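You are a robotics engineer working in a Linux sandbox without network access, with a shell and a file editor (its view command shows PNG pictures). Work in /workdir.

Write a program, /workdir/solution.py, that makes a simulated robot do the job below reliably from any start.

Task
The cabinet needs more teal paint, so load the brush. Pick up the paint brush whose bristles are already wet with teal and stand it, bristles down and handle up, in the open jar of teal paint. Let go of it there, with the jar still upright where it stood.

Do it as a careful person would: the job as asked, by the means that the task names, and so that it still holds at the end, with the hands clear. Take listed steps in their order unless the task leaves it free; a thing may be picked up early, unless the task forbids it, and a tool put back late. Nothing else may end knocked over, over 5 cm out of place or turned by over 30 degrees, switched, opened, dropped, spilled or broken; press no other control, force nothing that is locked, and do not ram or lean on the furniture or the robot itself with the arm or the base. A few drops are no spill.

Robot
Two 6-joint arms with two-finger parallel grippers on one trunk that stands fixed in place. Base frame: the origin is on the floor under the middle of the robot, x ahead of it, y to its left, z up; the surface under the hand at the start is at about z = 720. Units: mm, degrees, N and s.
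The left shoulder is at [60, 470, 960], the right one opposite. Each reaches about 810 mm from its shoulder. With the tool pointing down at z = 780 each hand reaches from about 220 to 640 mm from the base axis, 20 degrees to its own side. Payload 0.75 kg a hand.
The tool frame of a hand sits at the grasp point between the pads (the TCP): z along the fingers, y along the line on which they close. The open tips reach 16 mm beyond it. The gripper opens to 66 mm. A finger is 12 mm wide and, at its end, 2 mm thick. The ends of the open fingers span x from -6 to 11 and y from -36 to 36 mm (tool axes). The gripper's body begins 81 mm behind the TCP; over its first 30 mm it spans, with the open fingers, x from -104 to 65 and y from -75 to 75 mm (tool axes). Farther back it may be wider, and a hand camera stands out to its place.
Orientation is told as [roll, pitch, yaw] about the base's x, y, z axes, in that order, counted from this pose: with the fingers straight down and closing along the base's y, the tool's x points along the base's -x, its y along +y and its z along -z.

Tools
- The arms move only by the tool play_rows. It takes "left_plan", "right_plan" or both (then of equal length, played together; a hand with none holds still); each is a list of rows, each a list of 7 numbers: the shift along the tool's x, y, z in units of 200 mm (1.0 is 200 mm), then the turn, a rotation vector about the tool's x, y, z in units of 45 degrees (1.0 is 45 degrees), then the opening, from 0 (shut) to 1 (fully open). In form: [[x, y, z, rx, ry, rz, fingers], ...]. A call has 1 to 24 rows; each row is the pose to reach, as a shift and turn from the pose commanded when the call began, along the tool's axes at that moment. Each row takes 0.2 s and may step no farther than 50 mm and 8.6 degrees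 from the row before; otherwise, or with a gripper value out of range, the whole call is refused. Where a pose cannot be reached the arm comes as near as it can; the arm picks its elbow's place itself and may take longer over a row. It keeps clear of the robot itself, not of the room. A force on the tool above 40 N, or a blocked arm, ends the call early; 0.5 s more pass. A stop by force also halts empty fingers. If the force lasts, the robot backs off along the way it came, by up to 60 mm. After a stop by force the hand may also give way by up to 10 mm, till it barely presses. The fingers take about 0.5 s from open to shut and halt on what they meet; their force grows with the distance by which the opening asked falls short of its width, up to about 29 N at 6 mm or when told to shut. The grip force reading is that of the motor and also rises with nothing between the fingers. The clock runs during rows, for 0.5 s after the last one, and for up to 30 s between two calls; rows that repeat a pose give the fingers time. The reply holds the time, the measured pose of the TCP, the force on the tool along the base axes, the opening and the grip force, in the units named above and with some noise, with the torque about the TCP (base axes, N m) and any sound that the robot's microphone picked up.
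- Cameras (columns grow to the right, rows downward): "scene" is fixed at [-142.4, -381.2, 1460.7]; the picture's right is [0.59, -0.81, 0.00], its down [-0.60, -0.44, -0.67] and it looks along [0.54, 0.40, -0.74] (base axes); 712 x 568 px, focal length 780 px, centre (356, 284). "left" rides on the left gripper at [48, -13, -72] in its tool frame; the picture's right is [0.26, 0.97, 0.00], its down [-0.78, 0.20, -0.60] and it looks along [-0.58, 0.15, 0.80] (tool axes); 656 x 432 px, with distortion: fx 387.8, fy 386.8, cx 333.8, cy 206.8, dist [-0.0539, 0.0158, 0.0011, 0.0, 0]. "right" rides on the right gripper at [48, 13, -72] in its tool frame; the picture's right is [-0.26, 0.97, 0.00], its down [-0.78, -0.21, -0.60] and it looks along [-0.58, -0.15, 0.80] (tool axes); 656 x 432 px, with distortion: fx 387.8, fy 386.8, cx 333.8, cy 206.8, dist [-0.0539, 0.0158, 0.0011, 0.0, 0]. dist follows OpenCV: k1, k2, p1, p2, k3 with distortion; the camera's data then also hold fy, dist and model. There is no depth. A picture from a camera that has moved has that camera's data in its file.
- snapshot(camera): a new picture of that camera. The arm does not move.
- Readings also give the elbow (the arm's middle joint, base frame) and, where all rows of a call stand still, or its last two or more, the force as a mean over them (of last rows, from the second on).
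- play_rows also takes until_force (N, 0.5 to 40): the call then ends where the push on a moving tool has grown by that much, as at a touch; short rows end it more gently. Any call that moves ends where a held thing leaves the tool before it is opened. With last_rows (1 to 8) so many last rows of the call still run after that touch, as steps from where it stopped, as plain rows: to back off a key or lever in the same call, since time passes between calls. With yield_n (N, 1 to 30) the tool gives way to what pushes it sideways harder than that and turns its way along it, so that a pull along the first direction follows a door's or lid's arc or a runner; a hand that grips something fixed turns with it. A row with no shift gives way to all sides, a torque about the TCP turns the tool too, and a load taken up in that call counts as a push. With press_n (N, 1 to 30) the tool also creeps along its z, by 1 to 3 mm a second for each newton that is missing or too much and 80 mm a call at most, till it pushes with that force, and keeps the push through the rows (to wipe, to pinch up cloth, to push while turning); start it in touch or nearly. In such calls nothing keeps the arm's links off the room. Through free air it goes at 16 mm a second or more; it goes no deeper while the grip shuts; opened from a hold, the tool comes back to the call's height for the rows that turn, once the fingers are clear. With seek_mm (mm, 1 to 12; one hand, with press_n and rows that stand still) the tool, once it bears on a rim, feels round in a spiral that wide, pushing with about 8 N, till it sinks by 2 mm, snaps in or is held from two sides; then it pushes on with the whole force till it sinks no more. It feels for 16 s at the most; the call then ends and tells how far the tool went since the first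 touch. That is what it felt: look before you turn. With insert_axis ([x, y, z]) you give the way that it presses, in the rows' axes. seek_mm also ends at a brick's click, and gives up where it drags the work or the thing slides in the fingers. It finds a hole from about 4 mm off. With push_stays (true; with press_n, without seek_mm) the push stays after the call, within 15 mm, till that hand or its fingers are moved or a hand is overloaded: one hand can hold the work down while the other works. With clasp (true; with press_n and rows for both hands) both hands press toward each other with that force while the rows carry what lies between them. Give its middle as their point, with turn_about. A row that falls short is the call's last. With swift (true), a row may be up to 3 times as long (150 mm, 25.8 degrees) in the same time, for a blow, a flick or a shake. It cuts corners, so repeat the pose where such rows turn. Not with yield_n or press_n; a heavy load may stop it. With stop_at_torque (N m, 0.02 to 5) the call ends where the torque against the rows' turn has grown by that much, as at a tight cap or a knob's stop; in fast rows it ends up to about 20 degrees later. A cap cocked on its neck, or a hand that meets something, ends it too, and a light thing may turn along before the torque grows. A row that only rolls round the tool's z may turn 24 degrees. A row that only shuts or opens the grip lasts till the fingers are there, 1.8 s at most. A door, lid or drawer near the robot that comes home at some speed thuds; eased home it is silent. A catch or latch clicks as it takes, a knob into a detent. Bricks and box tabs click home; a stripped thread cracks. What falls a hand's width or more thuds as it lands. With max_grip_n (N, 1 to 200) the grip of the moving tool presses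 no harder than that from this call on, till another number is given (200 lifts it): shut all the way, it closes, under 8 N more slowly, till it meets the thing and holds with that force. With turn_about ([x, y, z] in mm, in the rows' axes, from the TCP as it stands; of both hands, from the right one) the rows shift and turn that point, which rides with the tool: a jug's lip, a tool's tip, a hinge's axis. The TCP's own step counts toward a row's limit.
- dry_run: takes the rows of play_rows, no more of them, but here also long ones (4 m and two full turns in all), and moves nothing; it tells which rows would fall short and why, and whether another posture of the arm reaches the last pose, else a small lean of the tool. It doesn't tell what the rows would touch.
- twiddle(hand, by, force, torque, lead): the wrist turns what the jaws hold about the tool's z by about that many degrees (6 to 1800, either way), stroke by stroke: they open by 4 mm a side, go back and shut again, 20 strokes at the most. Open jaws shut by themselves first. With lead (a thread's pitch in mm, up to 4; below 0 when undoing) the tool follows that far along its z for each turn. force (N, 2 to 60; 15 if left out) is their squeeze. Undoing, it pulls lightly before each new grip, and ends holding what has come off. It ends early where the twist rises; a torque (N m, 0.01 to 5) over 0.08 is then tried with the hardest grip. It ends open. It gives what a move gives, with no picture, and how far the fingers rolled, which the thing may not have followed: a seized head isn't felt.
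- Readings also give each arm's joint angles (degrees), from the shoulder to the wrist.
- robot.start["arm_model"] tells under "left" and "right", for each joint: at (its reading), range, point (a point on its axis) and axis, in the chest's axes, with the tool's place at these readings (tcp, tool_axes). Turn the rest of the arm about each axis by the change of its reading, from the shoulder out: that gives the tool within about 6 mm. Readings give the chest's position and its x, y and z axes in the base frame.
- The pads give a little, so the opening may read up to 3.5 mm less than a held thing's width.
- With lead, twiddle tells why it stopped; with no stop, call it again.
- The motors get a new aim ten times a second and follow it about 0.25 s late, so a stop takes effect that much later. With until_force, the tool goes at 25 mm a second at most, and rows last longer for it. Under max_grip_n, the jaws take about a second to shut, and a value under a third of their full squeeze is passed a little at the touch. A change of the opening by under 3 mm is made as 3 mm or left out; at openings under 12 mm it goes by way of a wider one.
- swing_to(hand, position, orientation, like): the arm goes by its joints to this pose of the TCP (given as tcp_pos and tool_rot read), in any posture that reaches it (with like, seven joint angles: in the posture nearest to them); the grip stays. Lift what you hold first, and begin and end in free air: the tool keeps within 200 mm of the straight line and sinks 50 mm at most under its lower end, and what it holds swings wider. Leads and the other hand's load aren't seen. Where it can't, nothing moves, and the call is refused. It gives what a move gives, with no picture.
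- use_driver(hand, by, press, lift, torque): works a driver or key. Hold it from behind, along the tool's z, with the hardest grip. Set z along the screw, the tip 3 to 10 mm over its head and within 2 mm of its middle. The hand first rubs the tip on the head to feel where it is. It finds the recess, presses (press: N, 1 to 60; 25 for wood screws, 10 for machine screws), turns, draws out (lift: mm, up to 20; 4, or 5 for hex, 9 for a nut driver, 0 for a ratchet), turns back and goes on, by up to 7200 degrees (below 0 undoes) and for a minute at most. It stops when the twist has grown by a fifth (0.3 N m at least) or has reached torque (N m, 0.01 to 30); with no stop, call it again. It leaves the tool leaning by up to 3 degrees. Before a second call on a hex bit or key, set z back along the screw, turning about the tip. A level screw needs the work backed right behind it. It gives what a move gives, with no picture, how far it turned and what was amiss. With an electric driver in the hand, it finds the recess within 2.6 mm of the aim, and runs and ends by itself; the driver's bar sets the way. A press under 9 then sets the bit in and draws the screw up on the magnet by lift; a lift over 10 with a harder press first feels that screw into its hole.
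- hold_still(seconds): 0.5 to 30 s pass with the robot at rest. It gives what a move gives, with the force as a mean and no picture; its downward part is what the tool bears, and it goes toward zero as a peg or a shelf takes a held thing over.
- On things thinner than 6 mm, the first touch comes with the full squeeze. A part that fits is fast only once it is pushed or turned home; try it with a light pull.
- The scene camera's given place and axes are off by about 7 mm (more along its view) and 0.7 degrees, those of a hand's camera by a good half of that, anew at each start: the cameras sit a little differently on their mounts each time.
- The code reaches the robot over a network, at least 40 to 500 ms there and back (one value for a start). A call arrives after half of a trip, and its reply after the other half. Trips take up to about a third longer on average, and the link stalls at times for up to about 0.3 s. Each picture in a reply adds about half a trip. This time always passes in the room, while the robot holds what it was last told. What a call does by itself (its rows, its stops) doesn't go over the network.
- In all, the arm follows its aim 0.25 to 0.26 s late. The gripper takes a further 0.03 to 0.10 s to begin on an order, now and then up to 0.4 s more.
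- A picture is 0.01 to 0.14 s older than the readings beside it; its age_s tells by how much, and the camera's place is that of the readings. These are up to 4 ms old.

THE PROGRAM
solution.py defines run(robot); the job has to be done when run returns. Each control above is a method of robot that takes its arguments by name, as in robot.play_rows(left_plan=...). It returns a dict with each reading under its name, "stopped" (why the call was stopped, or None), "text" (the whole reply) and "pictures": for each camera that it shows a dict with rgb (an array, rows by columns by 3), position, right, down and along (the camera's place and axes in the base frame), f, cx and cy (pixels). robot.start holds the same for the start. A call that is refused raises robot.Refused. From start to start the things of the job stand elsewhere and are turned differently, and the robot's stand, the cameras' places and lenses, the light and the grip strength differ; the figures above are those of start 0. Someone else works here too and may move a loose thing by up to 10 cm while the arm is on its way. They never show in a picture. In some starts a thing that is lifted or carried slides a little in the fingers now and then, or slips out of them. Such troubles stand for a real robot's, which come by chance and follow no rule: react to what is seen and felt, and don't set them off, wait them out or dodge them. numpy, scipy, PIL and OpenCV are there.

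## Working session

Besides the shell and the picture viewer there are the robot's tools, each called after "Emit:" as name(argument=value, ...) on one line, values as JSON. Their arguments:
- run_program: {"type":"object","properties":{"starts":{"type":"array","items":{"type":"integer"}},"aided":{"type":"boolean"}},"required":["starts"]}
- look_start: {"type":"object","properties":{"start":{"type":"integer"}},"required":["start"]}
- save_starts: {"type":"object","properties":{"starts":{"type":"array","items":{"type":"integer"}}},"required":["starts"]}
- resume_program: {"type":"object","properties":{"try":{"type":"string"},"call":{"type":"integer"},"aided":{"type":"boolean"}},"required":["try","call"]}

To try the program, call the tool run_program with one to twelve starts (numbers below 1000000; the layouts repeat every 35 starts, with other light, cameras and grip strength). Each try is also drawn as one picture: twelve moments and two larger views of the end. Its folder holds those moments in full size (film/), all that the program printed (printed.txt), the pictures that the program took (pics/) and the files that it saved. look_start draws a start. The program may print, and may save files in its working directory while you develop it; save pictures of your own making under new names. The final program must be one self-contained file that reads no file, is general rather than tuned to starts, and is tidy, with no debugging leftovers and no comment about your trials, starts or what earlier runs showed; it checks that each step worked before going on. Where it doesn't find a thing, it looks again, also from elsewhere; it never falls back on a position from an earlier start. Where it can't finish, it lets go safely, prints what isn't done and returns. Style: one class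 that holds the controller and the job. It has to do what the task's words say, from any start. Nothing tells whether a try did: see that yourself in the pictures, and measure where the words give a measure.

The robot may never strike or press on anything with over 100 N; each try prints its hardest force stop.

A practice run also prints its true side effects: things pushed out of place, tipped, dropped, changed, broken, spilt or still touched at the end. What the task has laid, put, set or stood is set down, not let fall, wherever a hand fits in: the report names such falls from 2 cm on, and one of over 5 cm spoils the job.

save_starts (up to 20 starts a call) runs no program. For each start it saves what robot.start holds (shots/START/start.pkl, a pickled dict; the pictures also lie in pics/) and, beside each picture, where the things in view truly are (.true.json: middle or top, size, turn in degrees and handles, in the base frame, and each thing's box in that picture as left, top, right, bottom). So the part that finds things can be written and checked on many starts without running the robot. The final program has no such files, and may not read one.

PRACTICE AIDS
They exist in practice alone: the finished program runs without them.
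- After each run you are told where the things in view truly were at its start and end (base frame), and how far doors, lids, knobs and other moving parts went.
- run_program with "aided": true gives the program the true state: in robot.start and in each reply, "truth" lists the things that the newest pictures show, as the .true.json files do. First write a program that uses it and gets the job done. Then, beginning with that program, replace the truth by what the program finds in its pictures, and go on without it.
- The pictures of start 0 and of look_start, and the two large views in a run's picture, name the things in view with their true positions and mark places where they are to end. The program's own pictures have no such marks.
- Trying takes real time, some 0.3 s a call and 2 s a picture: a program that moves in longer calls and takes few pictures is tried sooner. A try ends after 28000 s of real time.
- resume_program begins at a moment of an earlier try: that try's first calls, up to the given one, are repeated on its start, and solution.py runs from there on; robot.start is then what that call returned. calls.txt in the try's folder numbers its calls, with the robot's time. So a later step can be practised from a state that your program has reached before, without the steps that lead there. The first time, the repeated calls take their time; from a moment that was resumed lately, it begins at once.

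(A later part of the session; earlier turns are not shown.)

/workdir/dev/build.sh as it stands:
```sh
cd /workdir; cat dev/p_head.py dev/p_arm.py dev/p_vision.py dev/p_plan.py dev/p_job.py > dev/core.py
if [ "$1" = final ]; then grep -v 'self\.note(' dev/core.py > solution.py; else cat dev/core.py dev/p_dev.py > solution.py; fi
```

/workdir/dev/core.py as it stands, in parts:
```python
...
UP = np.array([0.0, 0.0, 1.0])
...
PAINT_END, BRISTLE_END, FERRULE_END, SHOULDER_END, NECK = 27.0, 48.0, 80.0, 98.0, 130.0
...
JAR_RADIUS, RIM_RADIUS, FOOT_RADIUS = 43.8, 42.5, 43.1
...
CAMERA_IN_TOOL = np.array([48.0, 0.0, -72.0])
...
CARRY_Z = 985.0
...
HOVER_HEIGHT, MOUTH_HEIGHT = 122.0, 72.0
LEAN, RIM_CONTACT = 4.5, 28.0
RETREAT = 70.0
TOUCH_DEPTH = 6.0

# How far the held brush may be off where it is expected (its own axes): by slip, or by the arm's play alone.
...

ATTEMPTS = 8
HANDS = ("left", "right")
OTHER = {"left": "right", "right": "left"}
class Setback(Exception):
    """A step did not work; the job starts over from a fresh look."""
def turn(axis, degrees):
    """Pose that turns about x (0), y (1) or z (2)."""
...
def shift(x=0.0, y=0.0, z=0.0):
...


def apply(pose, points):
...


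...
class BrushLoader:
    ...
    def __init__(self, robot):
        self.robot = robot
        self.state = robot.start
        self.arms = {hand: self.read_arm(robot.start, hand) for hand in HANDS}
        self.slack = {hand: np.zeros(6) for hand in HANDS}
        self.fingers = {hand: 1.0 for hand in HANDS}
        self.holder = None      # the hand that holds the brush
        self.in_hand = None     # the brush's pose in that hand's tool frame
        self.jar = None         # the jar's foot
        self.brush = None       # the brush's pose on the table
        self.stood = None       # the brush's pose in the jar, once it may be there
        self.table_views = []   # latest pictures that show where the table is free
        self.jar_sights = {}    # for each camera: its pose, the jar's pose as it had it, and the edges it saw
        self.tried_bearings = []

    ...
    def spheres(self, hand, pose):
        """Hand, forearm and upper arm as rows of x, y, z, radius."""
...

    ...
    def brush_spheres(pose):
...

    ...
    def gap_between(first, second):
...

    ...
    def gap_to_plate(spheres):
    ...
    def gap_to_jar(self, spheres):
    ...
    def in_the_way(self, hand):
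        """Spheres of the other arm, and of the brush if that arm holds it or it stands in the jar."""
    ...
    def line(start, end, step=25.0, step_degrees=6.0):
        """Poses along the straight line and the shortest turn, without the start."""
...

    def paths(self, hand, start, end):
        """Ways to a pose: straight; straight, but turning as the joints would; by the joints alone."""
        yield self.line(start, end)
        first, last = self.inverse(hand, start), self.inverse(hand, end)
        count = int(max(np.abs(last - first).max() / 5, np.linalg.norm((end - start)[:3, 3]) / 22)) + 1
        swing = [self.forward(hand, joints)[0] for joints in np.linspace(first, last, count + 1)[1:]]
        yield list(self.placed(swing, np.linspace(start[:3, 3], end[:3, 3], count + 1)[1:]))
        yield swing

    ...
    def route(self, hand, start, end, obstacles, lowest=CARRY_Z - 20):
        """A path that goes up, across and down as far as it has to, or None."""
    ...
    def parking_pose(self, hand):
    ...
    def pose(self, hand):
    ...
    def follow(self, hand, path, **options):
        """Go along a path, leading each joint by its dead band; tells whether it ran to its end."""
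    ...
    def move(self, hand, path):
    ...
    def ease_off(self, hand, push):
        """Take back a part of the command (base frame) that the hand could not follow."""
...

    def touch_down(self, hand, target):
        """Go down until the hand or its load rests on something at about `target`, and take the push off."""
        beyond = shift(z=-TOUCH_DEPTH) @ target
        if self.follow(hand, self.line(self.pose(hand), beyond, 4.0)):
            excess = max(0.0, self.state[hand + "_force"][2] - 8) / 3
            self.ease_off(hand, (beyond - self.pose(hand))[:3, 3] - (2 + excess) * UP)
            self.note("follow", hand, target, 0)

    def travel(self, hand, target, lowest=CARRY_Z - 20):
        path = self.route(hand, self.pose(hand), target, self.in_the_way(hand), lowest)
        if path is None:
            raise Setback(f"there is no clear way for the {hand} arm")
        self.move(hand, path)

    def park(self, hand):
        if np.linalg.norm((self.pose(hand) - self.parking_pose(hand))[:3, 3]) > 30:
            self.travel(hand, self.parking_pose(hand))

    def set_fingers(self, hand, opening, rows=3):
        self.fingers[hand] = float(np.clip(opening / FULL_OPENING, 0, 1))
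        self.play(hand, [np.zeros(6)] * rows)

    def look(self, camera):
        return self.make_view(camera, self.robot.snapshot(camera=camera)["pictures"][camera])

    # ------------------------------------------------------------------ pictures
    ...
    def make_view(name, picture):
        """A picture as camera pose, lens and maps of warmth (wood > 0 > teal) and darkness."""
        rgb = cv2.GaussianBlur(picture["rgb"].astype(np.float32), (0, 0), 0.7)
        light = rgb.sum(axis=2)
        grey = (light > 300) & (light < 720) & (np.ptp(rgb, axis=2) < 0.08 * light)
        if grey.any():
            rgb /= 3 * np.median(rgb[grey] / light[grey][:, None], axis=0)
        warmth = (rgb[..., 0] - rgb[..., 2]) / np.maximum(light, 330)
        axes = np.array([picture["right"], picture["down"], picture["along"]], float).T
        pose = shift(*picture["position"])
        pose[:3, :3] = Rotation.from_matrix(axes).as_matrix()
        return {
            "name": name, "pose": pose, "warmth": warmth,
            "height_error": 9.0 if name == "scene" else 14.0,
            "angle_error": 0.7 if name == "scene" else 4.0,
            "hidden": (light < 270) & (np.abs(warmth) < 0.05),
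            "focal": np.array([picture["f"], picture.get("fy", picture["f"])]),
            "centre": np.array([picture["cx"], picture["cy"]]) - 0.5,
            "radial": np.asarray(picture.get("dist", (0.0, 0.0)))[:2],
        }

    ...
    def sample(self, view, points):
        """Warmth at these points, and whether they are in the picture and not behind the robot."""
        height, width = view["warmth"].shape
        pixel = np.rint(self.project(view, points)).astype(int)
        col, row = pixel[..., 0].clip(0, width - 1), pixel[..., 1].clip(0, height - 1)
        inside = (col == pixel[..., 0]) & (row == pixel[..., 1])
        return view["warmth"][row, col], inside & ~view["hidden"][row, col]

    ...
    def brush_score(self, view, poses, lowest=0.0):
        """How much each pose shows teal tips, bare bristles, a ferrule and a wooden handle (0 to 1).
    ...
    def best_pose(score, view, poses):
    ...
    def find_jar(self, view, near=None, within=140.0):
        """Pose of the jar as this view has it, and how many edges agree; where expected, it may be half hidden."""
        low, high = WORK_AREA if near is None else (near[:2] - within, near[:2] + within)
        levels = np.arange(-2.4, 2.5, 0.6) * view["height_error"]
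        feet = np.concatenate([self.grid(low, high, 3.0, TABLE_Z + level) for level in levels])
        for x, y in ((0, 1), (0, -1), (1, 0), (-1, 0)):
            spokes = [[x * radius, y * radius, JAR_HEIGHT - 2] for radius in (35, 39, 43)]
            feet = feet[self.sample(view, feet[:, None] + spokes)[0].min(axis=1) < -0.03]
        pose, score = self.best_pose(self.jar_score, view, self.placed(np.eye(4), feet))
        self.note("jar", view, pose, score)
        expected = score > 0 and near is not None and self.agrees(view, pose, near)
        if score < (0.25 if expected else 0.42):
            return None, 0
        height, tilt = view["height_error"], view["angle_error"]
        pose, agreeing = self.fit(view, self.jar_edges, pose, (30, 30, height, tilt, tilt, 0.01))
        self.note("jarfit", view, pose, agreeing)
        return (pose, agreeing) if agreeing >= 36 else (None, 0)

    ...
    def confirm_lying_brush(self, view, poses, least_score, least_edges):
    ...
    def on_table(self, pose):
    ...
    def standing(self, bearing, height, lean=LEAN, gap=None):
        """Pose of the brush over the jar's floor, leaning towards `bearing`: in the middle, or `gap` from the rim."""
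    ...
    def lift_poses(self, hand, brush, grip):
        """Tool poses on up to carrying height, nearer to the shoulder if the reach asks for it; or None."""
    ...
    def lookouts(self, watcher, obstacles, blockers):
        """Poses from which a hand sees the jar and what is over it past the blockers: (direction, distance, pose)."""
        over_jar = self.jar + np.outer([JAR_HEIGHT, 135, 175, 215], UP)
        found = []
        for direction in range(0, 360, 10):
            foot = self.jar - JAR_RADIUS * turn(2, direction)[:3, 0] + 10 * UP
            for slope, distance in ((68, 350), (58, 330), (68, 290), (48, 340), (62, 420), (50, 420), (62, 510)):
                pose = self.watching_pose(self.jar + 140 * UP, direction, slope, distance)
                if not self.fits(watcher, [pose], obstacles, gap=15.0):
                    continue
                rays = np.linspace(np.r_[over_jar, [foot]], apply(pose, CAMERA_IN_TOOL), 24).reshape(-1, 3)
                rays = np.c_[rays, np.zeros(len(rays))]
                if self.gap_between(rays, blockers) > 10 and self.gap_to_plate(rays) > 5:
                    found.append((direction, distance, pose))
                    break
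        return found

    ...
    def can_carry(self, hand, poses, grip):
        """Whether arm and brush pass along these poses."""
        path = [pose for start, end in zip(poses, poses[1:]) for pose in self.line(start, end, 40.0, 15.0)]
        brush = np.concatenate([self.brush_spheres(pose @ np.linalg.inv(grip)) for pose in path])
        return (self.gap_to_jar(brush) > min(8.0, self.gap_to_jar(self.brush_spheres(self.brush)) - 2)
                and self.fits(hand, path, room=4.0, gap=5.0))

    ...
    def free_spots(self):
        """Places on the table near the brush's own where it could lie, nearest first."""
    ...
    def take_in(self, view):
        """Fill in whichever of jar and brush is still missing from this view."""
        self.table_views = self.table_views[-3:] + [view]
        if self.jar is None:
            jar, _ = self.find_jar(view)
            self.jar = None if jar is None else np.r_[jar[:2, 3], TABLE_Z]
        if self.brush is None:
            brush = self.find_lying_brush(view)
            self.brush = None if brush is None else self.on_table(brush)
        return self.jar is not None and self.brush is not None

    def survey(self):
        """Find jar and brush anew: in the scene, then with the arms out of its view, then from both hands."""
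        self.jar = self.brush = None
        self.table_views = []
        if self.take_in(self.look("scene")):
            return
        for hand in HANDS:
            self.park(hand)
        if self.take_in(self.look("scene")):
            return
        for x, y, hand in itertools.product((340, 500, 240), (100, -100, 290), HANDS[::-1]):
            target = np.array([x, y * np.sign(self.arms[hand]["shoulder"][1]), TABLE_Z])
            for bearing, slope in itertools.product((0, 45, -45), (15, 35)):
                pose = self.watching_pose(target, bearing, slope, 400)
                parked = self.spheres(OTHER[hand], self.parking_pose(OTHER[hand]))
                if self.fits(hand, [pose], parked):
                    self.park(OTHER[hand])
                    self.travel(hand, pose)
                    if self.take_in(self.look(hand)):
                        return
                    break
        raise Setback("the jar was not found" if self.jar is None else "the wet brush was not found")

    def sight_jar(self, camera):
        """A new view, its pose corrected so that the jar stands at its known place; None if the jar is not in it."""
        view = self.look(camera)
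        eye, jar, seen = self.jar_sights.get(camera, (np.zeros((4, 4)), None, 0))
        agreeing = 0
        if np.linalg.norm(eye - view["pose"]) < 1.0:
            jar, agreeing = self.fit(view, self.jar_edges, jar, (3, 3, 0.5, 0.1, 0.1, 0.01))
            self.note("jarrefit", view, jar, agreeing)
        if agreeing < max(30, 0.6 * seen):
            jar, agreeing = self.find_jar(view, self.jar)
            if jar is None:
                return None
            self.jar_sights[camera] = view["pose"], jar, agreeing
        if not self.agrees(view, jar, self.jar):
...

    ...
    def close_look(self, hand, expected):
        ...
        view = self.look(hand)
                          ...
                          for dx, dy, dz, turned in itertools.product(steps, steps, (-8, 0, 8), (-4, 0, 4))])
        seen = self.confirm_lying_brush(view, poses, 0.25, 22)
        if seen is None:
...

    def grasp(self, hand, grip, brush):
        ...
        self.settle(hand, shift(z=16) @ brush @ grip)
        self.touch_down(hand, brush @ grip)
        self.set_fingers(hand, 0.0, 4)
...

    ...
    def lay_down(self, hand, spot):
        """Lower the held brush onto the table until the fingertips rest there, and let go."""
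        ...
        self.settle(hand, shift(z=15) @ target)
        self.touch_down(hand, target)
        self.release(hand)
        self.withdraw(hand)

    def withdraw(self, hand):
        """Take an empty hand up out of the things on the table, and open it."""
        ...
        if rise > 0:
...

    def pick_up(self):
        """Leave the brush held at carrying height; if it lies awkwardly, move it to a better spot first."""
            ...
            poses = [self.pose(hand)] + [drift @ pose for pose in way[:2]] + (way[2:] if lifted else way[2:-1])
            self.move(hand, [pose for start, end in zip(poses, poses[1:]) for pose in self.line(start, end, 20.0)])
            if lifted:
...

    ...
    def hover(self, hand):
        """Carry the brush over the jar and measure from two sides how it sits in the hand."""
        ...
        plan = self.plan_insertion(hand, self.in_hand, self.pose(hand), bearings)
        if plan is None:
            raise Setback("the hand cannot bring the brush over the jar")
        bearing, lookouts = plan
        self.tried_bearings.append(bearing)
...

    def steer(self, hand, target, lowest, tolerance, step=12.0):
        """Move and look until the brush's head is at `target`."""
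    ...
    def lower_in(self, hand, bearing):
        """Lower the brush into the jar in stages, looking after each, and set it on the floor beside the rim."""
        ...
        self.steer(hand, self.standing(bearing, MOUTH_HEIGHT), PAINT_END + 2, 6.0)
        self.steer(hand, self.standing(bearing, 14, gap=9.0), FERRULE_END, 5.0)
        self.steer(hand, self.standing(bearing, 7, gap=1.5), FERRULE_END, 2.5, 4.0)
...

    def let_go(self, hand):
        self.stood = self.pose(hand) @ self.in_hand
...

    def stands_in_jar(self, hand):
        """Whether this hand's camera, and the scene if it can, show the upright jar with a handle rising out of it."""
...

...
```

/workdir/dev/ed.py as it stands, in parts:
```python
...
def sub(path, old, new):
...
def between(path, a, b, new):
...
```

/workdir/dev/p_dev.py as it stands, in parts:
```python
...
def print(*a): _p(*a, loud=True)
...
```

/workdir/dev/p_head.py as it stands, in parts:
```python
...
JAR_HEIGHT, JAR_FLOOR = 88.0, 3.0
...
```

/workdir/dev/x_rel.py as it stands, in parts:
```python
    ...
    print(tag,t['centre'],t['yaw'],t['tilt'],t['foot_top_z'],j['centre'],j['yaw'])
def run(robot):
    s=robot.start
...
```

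View /workdir/dev/o.png

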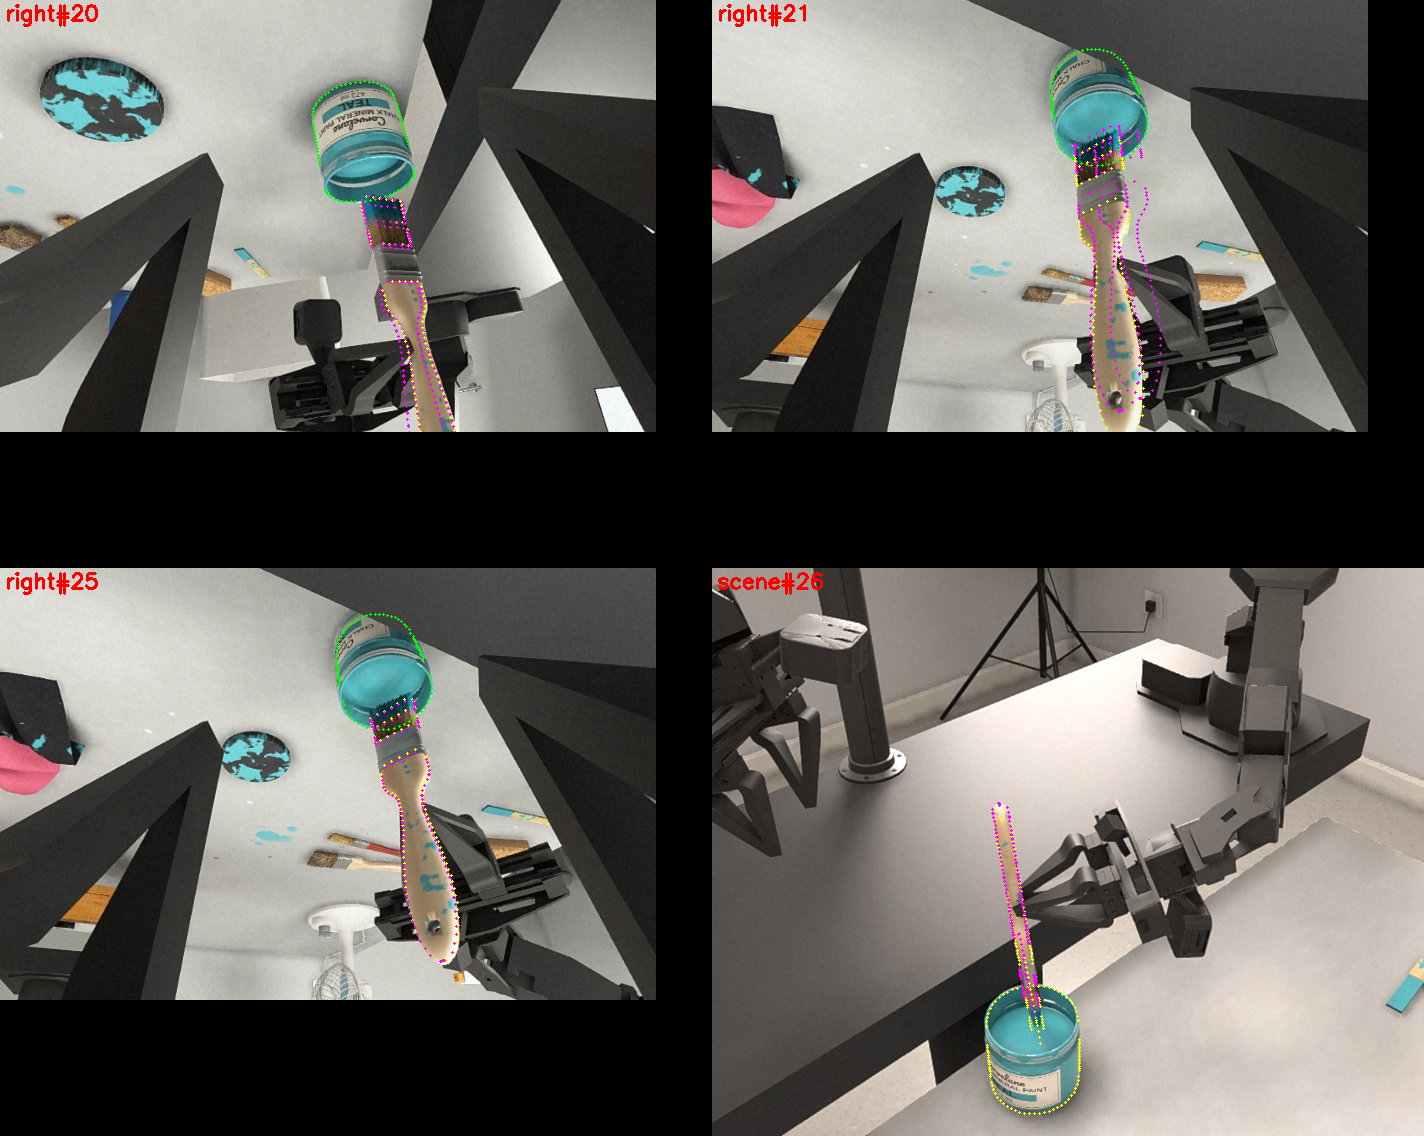

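```bash
cd /workdir && cat > /tmp/e1.py <<'E'
exec(open('dev/ed.py').read())
# ---- overexposure
between(V,'''        rgb = cv2.GaussianBlur(picture["rgb"]''','''        axes = np.array([picture["right"]''','''        rgb = cv2.GaussianBlur(picture["rgb"].astype(np.float32), (0, 0), 0.7)
        light, clipped = rgb.sum(axis=2), rgb > 251
        grey = (light > 300) & (light < 720) & (np.ptp(rgb, axis=2) < 0.08 * light) & ~clipped.any(axis=2)
        if grey.any():
            rgb /= 3 * np.median(rgb[grey] / light[grey][:, None], axis=0)
        # An overexposed channel is guessed from the others: grey, unless green shows more than blue, as wood does.
        red, green, blue = np.moveaxis(rgb, 2, 0)
        blue = np.where(clipped[..., 2], rgb.max(axis=2), blue)
        yellowed = np.maximum(green, blue + np.clip(6 * (green - blue), 0, 0.2 * blue))
        green = np.where(clipped[..., 0] & clipped[..., 1], yellowed, green)
        red = np.where(clipped[..., 0], np.maximum(red, green + 0.6 * (green - blue)), red)
        warmth = (red - blue) / np.maximum(red + green + blue, 330)
''')
sub(V,'''"hidden": (light < 270) & (np.abs(warmth) < 0.05),''','''"hidden": ((light < 270) & (np.abs(warmth) < 0.05)) | (clipped[..., 1] & (np.abs(warmth) < 0.015)),''')
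sub(V,'''"""A picture as camera pose, lens and maps of warmth (wood > 0 > teal) and darkness."""''','''"""A picture as camera pose, lens, and maps of warmth (wood > 0 > teal) and of what robot or glare hide."""''')
sub(V,'''whether they are in the picture and not behind the robot.''','''whether the picture shows them.''')
between(V,'''        for x, y in ((0, 1), (0, -1), (1, 0), (-1, 0)):''','''        pose, score = self.best_pose(self.jar_score''','''        spokes = [[[x * radius, y * radius, JAR_HEIGHT - 2] for radius in (35, 39, 43)]
                  for x, y in ((0, 1), (0, -1), (1, 0), (-1, 0))]
        feet = feet[self.sample(view, feet[:, None] + np.array(spokes)[:, 1])[0].min(axis=1) < -0.03]
        on_rim = self.sample(view, feet[:, None, None] + spokes)[0].min(axis=2) < -0.03
        feet = feet[on_rim.sum(axis=1) >= 3]
''')
E
python /tmp/e1.py; cat dev/ed.py; cat dev/t_vis.py; ls shots | wc -l; grep -h -A1 'brush \(left\|right\)#' runs/0*/log.txt | grep -v '^--' | paste - - | awk '{print $3, $(NF>6?NF-3:NF)}' | head -0
```

```text
H,A,V,P,J=['dev/p_%s.py'%n for n in ('head','arm','vision','plan','job')]
_T={}
def _get(p):
    if p not in _T: _T[p]=open(p).read()
    return _T[p]
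def sub(path, old, new):
    s=_get(path)
    if s.count(old)!=1: print('!!! SKIPPED',path,repr(old[:70]),s.count(old)); return
    _T[path]=s.replace(old,new); open(path,'w').write(_T[path])
def between(path, a, b, new):
    s=_get(path)
    try: i=s.index(a); j=s.index(b,i) if b else len(s)
    except ValueError: print('!!! SKIPPED',path,repr(a[:60]),repr(b)); return
    _T[path]=s[:i]+new+s[j:]; open(path,'w').write(_T[path])
import sys,time,pickle,json
sys.path.insert(0,'/workdir/dev')
from mont import mont
from tr import truth
src=open('dev/p_head.py').read()+"WORK_AREA=(np.array([90.,-480]),np.array([720.,520]))\nclass V:\n    def note(s,k,v,p,sc): s.n[k]=(p,sc)\n"+open('dev/p_vision.py').read()
exec(src)
v=V()
def draw(im,view,edges,pose,col):
    pts=edges(pose,view['pose'][:3,3])[0]
    for u in v.project(view,pts): cv2.circle(im,(int(u[0]*16),int(u[1]*16)),12,col,-1,cv2.LINE_AA,4)
if __name__=='__main__':
  cams=sys.argv[1].split(',')
  for s in range(35):
    d=pickle.load(open(f'shots/{s}/start.pkl','rb'));T=truth(s)
    b=T['wet paint brush'];j=T['teal paint jar']
    for c in cams:
        v.n={};t=time.time();view=v.make_view(c,d['pictures'][c])
        J=v.find_jar(view);Bp=v.find_lying_brush(view)
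        o=f"{s} {c[0]} J {v.n['jar'][1]:.2f} {v.n.get('jarfit',(0,0))[1]} "
        if J is not None: o+=str(np.round(J[:3,3]-[*j['centre'][:2],720]).astype(int))
        o+=f" B {v.n['brush'][1]:.2f} {v.n.get('brushfit',(0,0))[1]} "
        if Bp is not None: o+=str(np.round(apply(Bp,[114,0,0])-b['centre']).astype(int))+f" {wrap(heading(-Bp[:3,0])-b['yaw']):.1f}"
        print(o,f'{time.time()-t:.1f}s')
35
```

```bash
cd /workdir && sed -i 's/J=v.find_jar(view);/J=v.find_jar(view)[0];/' dev/t_vis.py && sh dev/build.sh && python dev/t_vis.py scene | awk '{printf "%s | ", $0; if (NR%2==0) print ""}' ; python dev/w.py 010_start7:11 010_start7:24
```

```text
0 s J 0.86 68 [-1 -7  3] B 1.00 112 [-12 -16  19] 0.1 1.0s | 1 s J 0.61 64 [-3  8  2] B 0.96 105 [ 5  5 11] -0.0 1.5s | 
2 s J 0.80 77 [ 3 -2  4] B 0.99 112 [  9 -11  13] -1.0 0.8s | 3 s J 0.83 75 [16  5 -5] B 1.00 97 [ 9  2 -9] 0.3 0.7s | 
4 s J 0.99 84 [ 4 21 11] B 0.99 113 [ 1 19 17] 0.3 0.7s | 5 s J 0.86 67 [-3 13 -6] B 0.90 71 [0 8 4] 0.8 0.8s | 
6 s J 0.80 67 [ 9 -6 10] B 0.96 98 [ 0  2 -1] 1.5 0.6s | 7 s J 0.68 69 [ 6 10 25] B 0.98 95 [ 6  8 23] -0.4 0.5s | 
8 s J 0.78 73 [ 9 -6 -2] B 0.97 108 [10 -8 -1] -0.2 2.5s | 9 s J 0.97 84 [16 10 13] B 1.00 112 [17  8 12] -0.3 0.8s | 
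10 s J 0.88 74 [12 -9 13] B 0.95 97 [-1  5 -4] 0.3 0.7s | 11 s J 0.74 71 [-6 10 -6] B 1.00 108 [ 3 11  8] -0.7 0.7s | 
12 s J 0.28 0  B 1.00 110 [-6  3 -1] -0.7 0.8s | 13 s J 0.77 76 [ 0 -2  4] B 0.92 111 [-1 -3  8] 0.6 0.7s | 
14 s J 0.93 80 [5 4 7] B 1.00 112 [ 8  2 12] -0.3 0.7s | 15 s J 0.56 59 [8 6 6] B 0.95 98 [2 3 2] -0.1 0.8s | 
16 s J 0.58 65 [17  9 23] B 0.93 107 [12  2 19] -0.0 0.6s | 17 s J 0.65 64 [ 7 10  2] B 0.99 107 [ 5  6 -1] -0.3 0.6s | 
18 s J 0.97 81 [6 1 4] B 0.99 113 [13 -3 12] 0.4 0.8s | 19 s J 0.77 69 [-9 -2  8] B 0.99 105 [-6 -2 14] -0.5 0.7s | 
20 s J 0.84 74 [1 5 7] B 0.91 97 [ 5  1 15] 0.0 0.6s | 21 s J 0.98 84 [-6 12 15] B 0.98 109 [ 0 10 20] -0.8 1.0s | 
22 s J 0.60 73 [-2 10  6] B 0.97 92 [-12 -10 -10] -0.9 0.7s | 23 s J 0.82 75 [-5  2  1] B 1.00 106 [-3  1  3] 0.4 0.7s | 
24 s J 0.65 73 [16 -1 20] B 0.98 113 [ 8 -4 12] -0.4 0.8s | 25 s J 0.98 81 [ 4 -6  9] B 0.97 98 [  6 -12  12] -0.8 0.7s | 
26 s J 0.95 82 [-13  -6 -16] B 0.95 105 [-11  -8 -13] 0.2 0.7s | 27 s J 0.97 81 [19 -2 -2] B 1.00 100 [ 16   2 -17] -0.8 0.7s | 
28 s J 0.83 70 [ 8 -4 10] B 0.96 77 [14  3 20] 0.0 0.7s | 29 s J 0.84 72 [ 7  7 26] B 1.00 92 [ 1  2 16] -1.1 0.7s | 
30 s J 0.77 77 [-9  5  3] B 0.96 102 [-2  0  0] 0.2 1.0s | 31 s J 0.62 63 [ 19   1 -23] B 1.00 113 [ -2 -10   6] 0.2 0.9s | 
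32 s J 0.86 76 [ 6 -4 13] B 1.00 106 [ 5 -8 14] 0.7 1.1s | 33 s J 0.50 61 [ 3 12  0] B 0.96 112 [-6 17 -9] -0.3 2.5s | 
34 s J 0.84 70 [ 1 -3 -6] B 0.94 107 [9 7 8] 0.7 0.9s | 
```

View /workdir/dev/o.png

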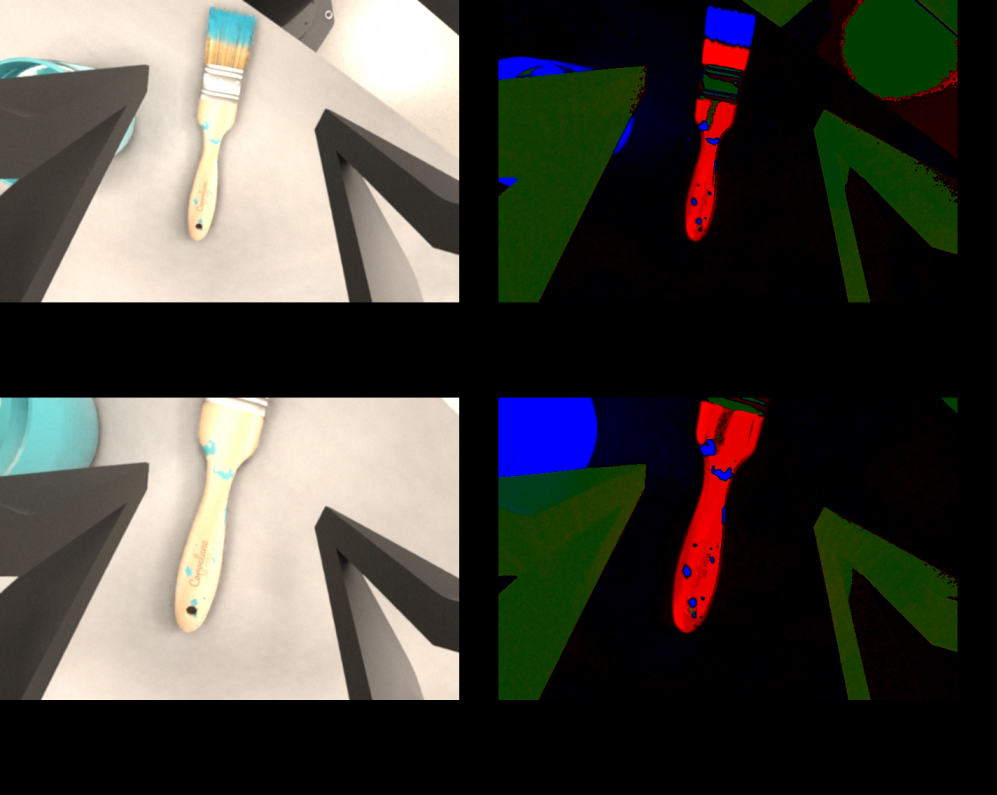

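```bash
cd /workdir && cat > /tmp/e2.py <<'E'
exec(open('dev/ed.py').read())
sub(H,'LEAN, RIM_CONTACT = 4.5, 28.0','LEAN, RIM_CONTACT = 3.5, 28.0')
sub(H,'TOUCH_DEPTH = 6.0\n','')
sub(H,'ATTEMPTS = 8','ATTEMPTS = 12')
sub(A,'''        self.table_views = []   #''','''        self.done = False       # whether it has been seen standing there
        self.table_views = []   #''')
sub(A,'''            self.holder = None
            raise Setback("the brush slipped out of the fingers")''','''            self.holder = None
            if np.linalg.norm((self.pose(hand) @ self.in_hand)[:2, 3] - self.jar[:2]) < JAR_RADIUS:
                self.stood = self.standing(0.0, 0.0)
            raise Setback("the brush slipped out of the fingers")''')
between(A,'    def touch_down(','    def travel(','''    def touch_down(self, hand, target, leeway):
        """Step down until the hand or its load rests, at most `leeway` below `target`, and take the push off."""
        push = np.zeros(3)
        for _ in range(15):
            height = (self.pose(hand) - target)[2, 3]
            goal = shift(z=height - 4.5) @ target
            if not self.follow(hand, [goal]):
                return
            lag = (goal - self.pose(hand))[:3, 3]
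            push = lag + (push if lag[2] < -2 else 0)
            pressing = self.state[hand + "_force"][2] > 16 and lag[2] < -1
            if pressing or -push[2] > 5 + 0.6 * max(height, 0) or height - 4.5 < -leeway:
                break
        self.ease_off(hand, push - 2 * UP)
        self.note("follow", hand, target, 0)

''')
between(A,'    def park(','    def set_fingers(','''    def park(self, hand):
        if np.linalg.norm((self.pose(hand) - self.parking_pose(hand))[:3, 3]) > 30:
            self.travel(hand, self.parking_pose(hand))

    def park_both(self):
        """Park the hand that has a clear way first."""
        left_first = self.route("left", self.pose("left"), self.parking_pose("left"), self.in_the_way("left"))
        for hand in HANDS if left_first else HANDS[::-1]:
            self.park(hand)

''')
between(P,'''        over_jar = self.jar + np.outer''','''        found = []''','''        over_jar = self.jar + np.outer([JAR_HEIGHT, 135, 175, 215], UP)
''')
sub(P,'''            foot = self.jar - JAR_RADIUS * turn(2, direction)[:3, 0] + 10 * UP
''','''            foot = [self.jar - JAR_RADIUS * turn(2, direction + side)[:3, 0] for side in (0, -60, 60)]
''')
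sub(P,'''                rays = np.linspace(np.r_[over_jar, [foot]], apply(pose, CAMERA_IN_TOOL), 24).reshape(-1, 3)
                rays = np.c_[rays, np.zeros(len(rays))]
                if self.gap_between(rays, blockers) > 10 and self.gap_to_plate(rays) > 5:''','''                rays = np.linspace(np.r_[over_jar, foot], apply(pose, CAMERA_IN_TOOL), 40)
                rays = np.concatenate([rays, np.zeros((40, 7, 1))], axis=2)
                if (self.gap_between(rays[:, :5].reshape(-1, 4), blockers) > 10
                        and self.gap_to_plate(rays.reshape(-1, 4)) > 5):''')
sub(J,'''        for hand in HANDS:
            self.park(hand)
        if self.take_in''','''        self.park_both()
        if self.take_in''')
sub(J,'''        if np.linalg.norm(eye - view["pose"]) < 1.0:''','''        if np.linalg.norm(eye - view["pose"]) < 8.0:''')
sub(J,'''            self.brush = None if brush is None else self.on_table(brush)
''','''            if brush is not None:
                self.brush, self.stood = self.on_table(brush), None
''')
sub(J,'self.confirm_lying_brush(view, poses, 0.25, 22)','self.confirm_lying_brush(view, poses, 0.2, 28)')
sub(J,'self.touch_down(hand, brush @ grip)','self.touch_down(hand, brush @ grip, 8.0)')
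sub(J,'''        self.touch_down(hand, target)
''','''        self.touch_down(hand, target, 20.0)
''')
sub(J,'''    def withdraw(self, hand):''','''    def put_back(self, hand):
        """Lay the held brush down where it lay, or on a free spot nearby."""
        grip = np.linalg.inv(self.in_hand)
        self.park(OTHER[hand])
        for spot in itertools.chain([self.brush], self.free_spots()):
            way = self.gap_to_jar(self.brush_spheres(spot)) > 10 and self.lift_poses(hand, spot, grip)
            if way:
                self.travel(hand, way[-1])
                self.move(hand, self.lines(way[::-1]))
                self.lay_down(hand, spot)
                return
        raise Setback("there is no place to lay the brush down")

    def withdraw(self, hand):''')
sub(J,'''            self.move(hand, [pose for start, end in zip(poses, poses[1:]) for pose in self.line(start, end, 20.0)])''','''            self.move(hand, self.lines(poses))''')
sub(P,'''        path = [pose for start, end in zip(poses, poses[1:]) for pose in self.line(start, end, 40.0, 15.0)]''','''        path = self.lines(poses, 40.0, 15.0)''')
sub(A,'''    def paths(self''','''    def lines(self, poses, step=20.0, step_degrees=6.0):
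        return [pose for start, end in zip(poses, poses[1:]) for pose in self.line(start, end, step, step_degrees)]

    def paths(self''')
sub(J,'''        if plan is None:
            raise Setback("the hand cannot bring the brush over the jar")''','''        if plan is None:
            self.put_back(hand)
            raise Setback("the hand cannot bring the brush over the jar with this grip")''')
between(J,'''        self.steer(hand, self.standing(bearing, 14, gap=9.0)''','''    def let_go''','''        self.steer(hand, self.standing(bearing, 26, gap=9.0), FERRULE_END, 5.0)
        self.steer(hand, self.standing(bearing, 17, gap=1.5), FERRULE_END, 2.5, 4.0)
        self.note("peek", hand, None, "at rim")
        self.touch_down(hand, self.standing(bearing, 0, gap=0.0) @ np.linalg.inv(self.in_hand), 20.0)
        self.note("peek", hand, None, "down")

''')
between(J,'    def stands_in_jar(','def run(robot):','''    def stands_in_jar(self, cameras):
        """Whether a handle rises out of the upright jar in all views that show the jar; None if none does."""
        views = [view for view in map(self.sight_jar, cameras) if view]
        if not views:
            return None
        poses = np.array([self.standing(bearing, height, lean, gap) for bearing in range(0, 360, 4)
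                          for lean in range(0, 44, 2) for height, gap in ((0, 0), (8, 0), (0, 6))])
        scores = np.min([self.brush_score(view, poses, SHOULDER_END) for view in views], axis=0)
        self.note("stands", views, poses[scores.argmax()], scores.max())
        if scores.max() < 0.5:
            return False
        self.stood = poses[scores.argmax()]
        return True

    def inspect_jar(self):
        """Whether the brush stands in the jar, as either hand sees it with the other one out of the way."""
        for hand in HANDS:
            self.park_both()
            obstacles = self.in_the_way(hand)
            for _, _, lookout in self.lookouts(hand, obstacles, self.spheres(OTHER[hand], self.pose(OTHER[hand]))):
                if self.route(hand, self.pose(hand), lookout, obstacles):
                    self.travel(hand, lookout)
                    if self.stands_in_jar([hand]):
                        return True
                    break
        return False

    # ------------------------------------------------------------------ the job

    def attempt(self):
        """Do whatever is left of the job."""
        if self.stood is not None and not self.done:
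            self.done = self.inspect_jar()
        if not self.done:
            if self.holder is None:
                self.survey()
                self.pick_up()
            hand = self.holder
            self.lower_in(hand, self.hover(hand))
            self.let_go(hand)
            self.done = self.stands_in_jar([OTHER[hand], "scene"])
        if self.done:
            self.park_both()
            self.done = self.stands_in_jar(["scene"]) is not False or self.inspect_jar()
        if not self.done:
            raise Setback("the brush is not seen standing in the jar")
        self.park_both()
        self.note("peek", "left", None, "end")

    def recover(self):
        """Bring the arms up into free air after a setback."""
        for hand in HANDS:
            if hand == self.holder:
                rise = CARRY_Z - self.pose(hand)[2, 3]
                if rise > 5:
                    self.follow(hand, self.line(self.pose(hand), shift(z=rise) @ self.pose(hand)))
            else:
                self.withdraw(hand)

    def give_up(self):
        if self.holder:
            self.put_back(self.holder)
        self.park_both()

    @staticmethod
    def succeeds(step):
        try:
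            step()
        except Setback as setback:
            print(f"Setback: {setback}.")
            return False
        return True

    def run(self):
        for _ in range(ATTEMPTS):
            if self.succeeds(self.attempt):
                break
            self.succeeds(self.recover)
        else:
            self.succeeds(self.give_up)
        print("Done: the brush stands in the jar." if self.done else "Not done: the brush does not stand in the jar.")


''')
E
python /tmp/e2.py; sh dev/build.sh; time python dev/t_plan.py 2>&1 | cut -c1-110 | tail -36
```

```text
0 r tilt 20 roll 0 side 0 [  61   46   87  -20   32 -133] 35 be 135 [  16   17  107   54   98 -133] [-40, -100
1 r tilt 25 roll 0 side 1 [ 56  65  47  27  61 -79] 26 be 345 [ 70  28  86 -65  75 -71] [-120, -100] 0.7s
2 l tilt 20 roll 0 side 0 [50 48 81  4 70 10] 35 be 345 [ 75  38  72 -74  55  98] [120, 50] 0.8s
3 l tilt 15 roll 0 side 1 [ 42  36 106   5  23 -12] 44 be 225 [47 39 74 74 81 69] [40, 100] 0.6s
4 l tilt 15 roll 0 side 0 [ 44  32 117  11  18 156] 45 be 330 [ 72  43  64 -82  40  96] [110, 30] 0.4s
5 r tilt 20 roll 0 side 0 [ 58  49  79  18  36 134] 35 be 330 [ 65  38  72 -66  86 110] [-90, -110] 1.9s
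6 l tilt 10 roll 0 side 1 [ 50  25 129 -15  17  40] 38 be 240 [55 39 78 88 62 67] [60, 120] 0.5s
7 l tilt 20 roll 0 side 0 [48 53 71 18 68 49] 35 be 330 [ 68  36  74 -78  35  92] [30, 100] 0.9s
8 l tilt 25 roll 0 side 1 [ 58  51  76 -27  64 122] 31 be 240 [45 41 63 64 70 84] [70, 10] 0.9s
9 l tilt 20 roll 0 side 0 [ 31  26 132  55  22  63] 35 be 330 [ 73  36  74 -78  40  94] [110, 30] 0.8s
10 l tilt 10 roll 0 side 1 [ 45  25 130  12  16 -30] 37 be 240 [53 35 85 89 64 63] [60, 120] 0.6s
11 r tilt 15 roll 0 side 1 [  42   62   48    7   83 -155] 44 be 75 [  0  -5 143  88  67  45] [-100, -40] 1.2s
12 l tilt 20 roll 0 side 0 [ 59  41  97 -12  60 -24] 34 be 225 [  51   40   67   69   78 -104] [50, 110] 1.1s
13 l tilt 20 roll 0 side 0 [36 47 84 14 65 31] 35 be 225 [  51   40   67   69   78 -104] [50, 110] 1.3s
14 l tilt 10 roll 0 side 1 [  42   66   42    5   81 -154] 29 be 345 [ 71  37  80 -94  54 -65] [40, 100] 0.4s
15 l tilt 25 roll 0 side 0 [ 16  33 117  49  32  64] 24 be 330 [ 76   7 117 -86  40 111] [140, 90] 1.2s
16 l tilt 20 roll 0 side 0 [38 48 81  5 70 11] 35 be 240 [ 58  37  72  74  57 -99] [70, 120] 0.9s
17 l tilt 20 roll 0 side 0 [ 59  54  70 -21  65 -61] 34 be 255 [ 48  42  65  72  54 -93] [70, 130] 1.8s
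18 r tilt 20 roll 0 side 0 [47 56 65 23 56 92] 35 be 15 [ 52  45  58 -68  37  80] [-50, -90] 1.4s
19 r tilt 15 roll 0 side 0 [62 63 49  5 82 17] 45 be 135 [  13   17  111   55  102 -137] [-40, -100] 1.2s
20 r tilt 20 roll 0 side 1 [59 51 74  0 35  0] 38 be 135 [ 17  10 119  54  95  44] [-50, -110] 1.0s
21 l tilt 25 roll 8 side 0 [ 25  23 145 113  20  43] 25 be 315 [ 79  22  95 -78  37  98] [140, 80] 0.5s
22 r tilt 15 roll 0 side 1 [63 40 97  2 28 -6] 19 be 75 [29 38 76 88 43 75] [-60, 0] 0.5s
23 r tilt 15 roll 0 side 0 [50 65 44 10 82 37] 45 be 330 [ 67  13 117 -71  83 130] [-110, -90] 0.9s
24 l tilt 20 roll 0 side 0 [44 53 72  3 75  7] 35 be 225 [  49   37   73   69   79 -107] [50, 110] 0.8s
25 r tilt 20 roll 0 side 0 [  62   56   65  -13   42 -147] 35 be 135 [  26   28   89   61   95 -122] [-40, -10
26 NONE
27 l tilt 20 roll 0 side 0 [ 39  38 103  33  36  86] 35 be 330 [ 76  39  69 -75  43  92] [150, 90] 0.8s
28 l tilt 20 roll 0 side 0 [35 51 75 22 61 62] 35 be 330 [ 63  40  68 -74  31  85] [110, 30] 0.9s
29 r tilt 10 roll 0 side 1 [ 65  66  42  -5  80 150] 49 be 120 [ 13  21 110  68  94  46] [-80, -20] 0.8s
30 l tilt 20 roll 0 side 0 [27 59 59  5 82 14] 35 be 0 [ 76  37  73 -71  70 104] [130, 60] 1.0s
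31 r tilt 25 roll 0 side 1 [68 60 58  3 37 -5] 26 be 135 [ 22  12 112  54  91  50] [-40, -100] 0.9s
32 l tilt 25 roll 0 side 0 [45 44 92  0 69  0] 18 be 345 [ 68  20  98 -76  47 103] [120, 50] 0.6s
33 NONE
34 l tilt 20 roll 0 side 0 [40 51 75 20 65 53] 35 be 345 [ 78  41  65 -72  59  96] [50, 110] 1.0s
real	0m32.409s
user	0m32.280s
sys	0m0.113s
```

```bash
cd /workdir && cat > /tmp/e3.py <<'E'
exec(open('dev/ed.py').read())
sub(J,'''        if self.stood is not None and not self.done:''','''        if self.stood is not None and self.jar is not None and not self.done:''')
E
python /tmp/e3.py; sh dev/build.sh; python -c "import solution"
```

```text
(no output)
```

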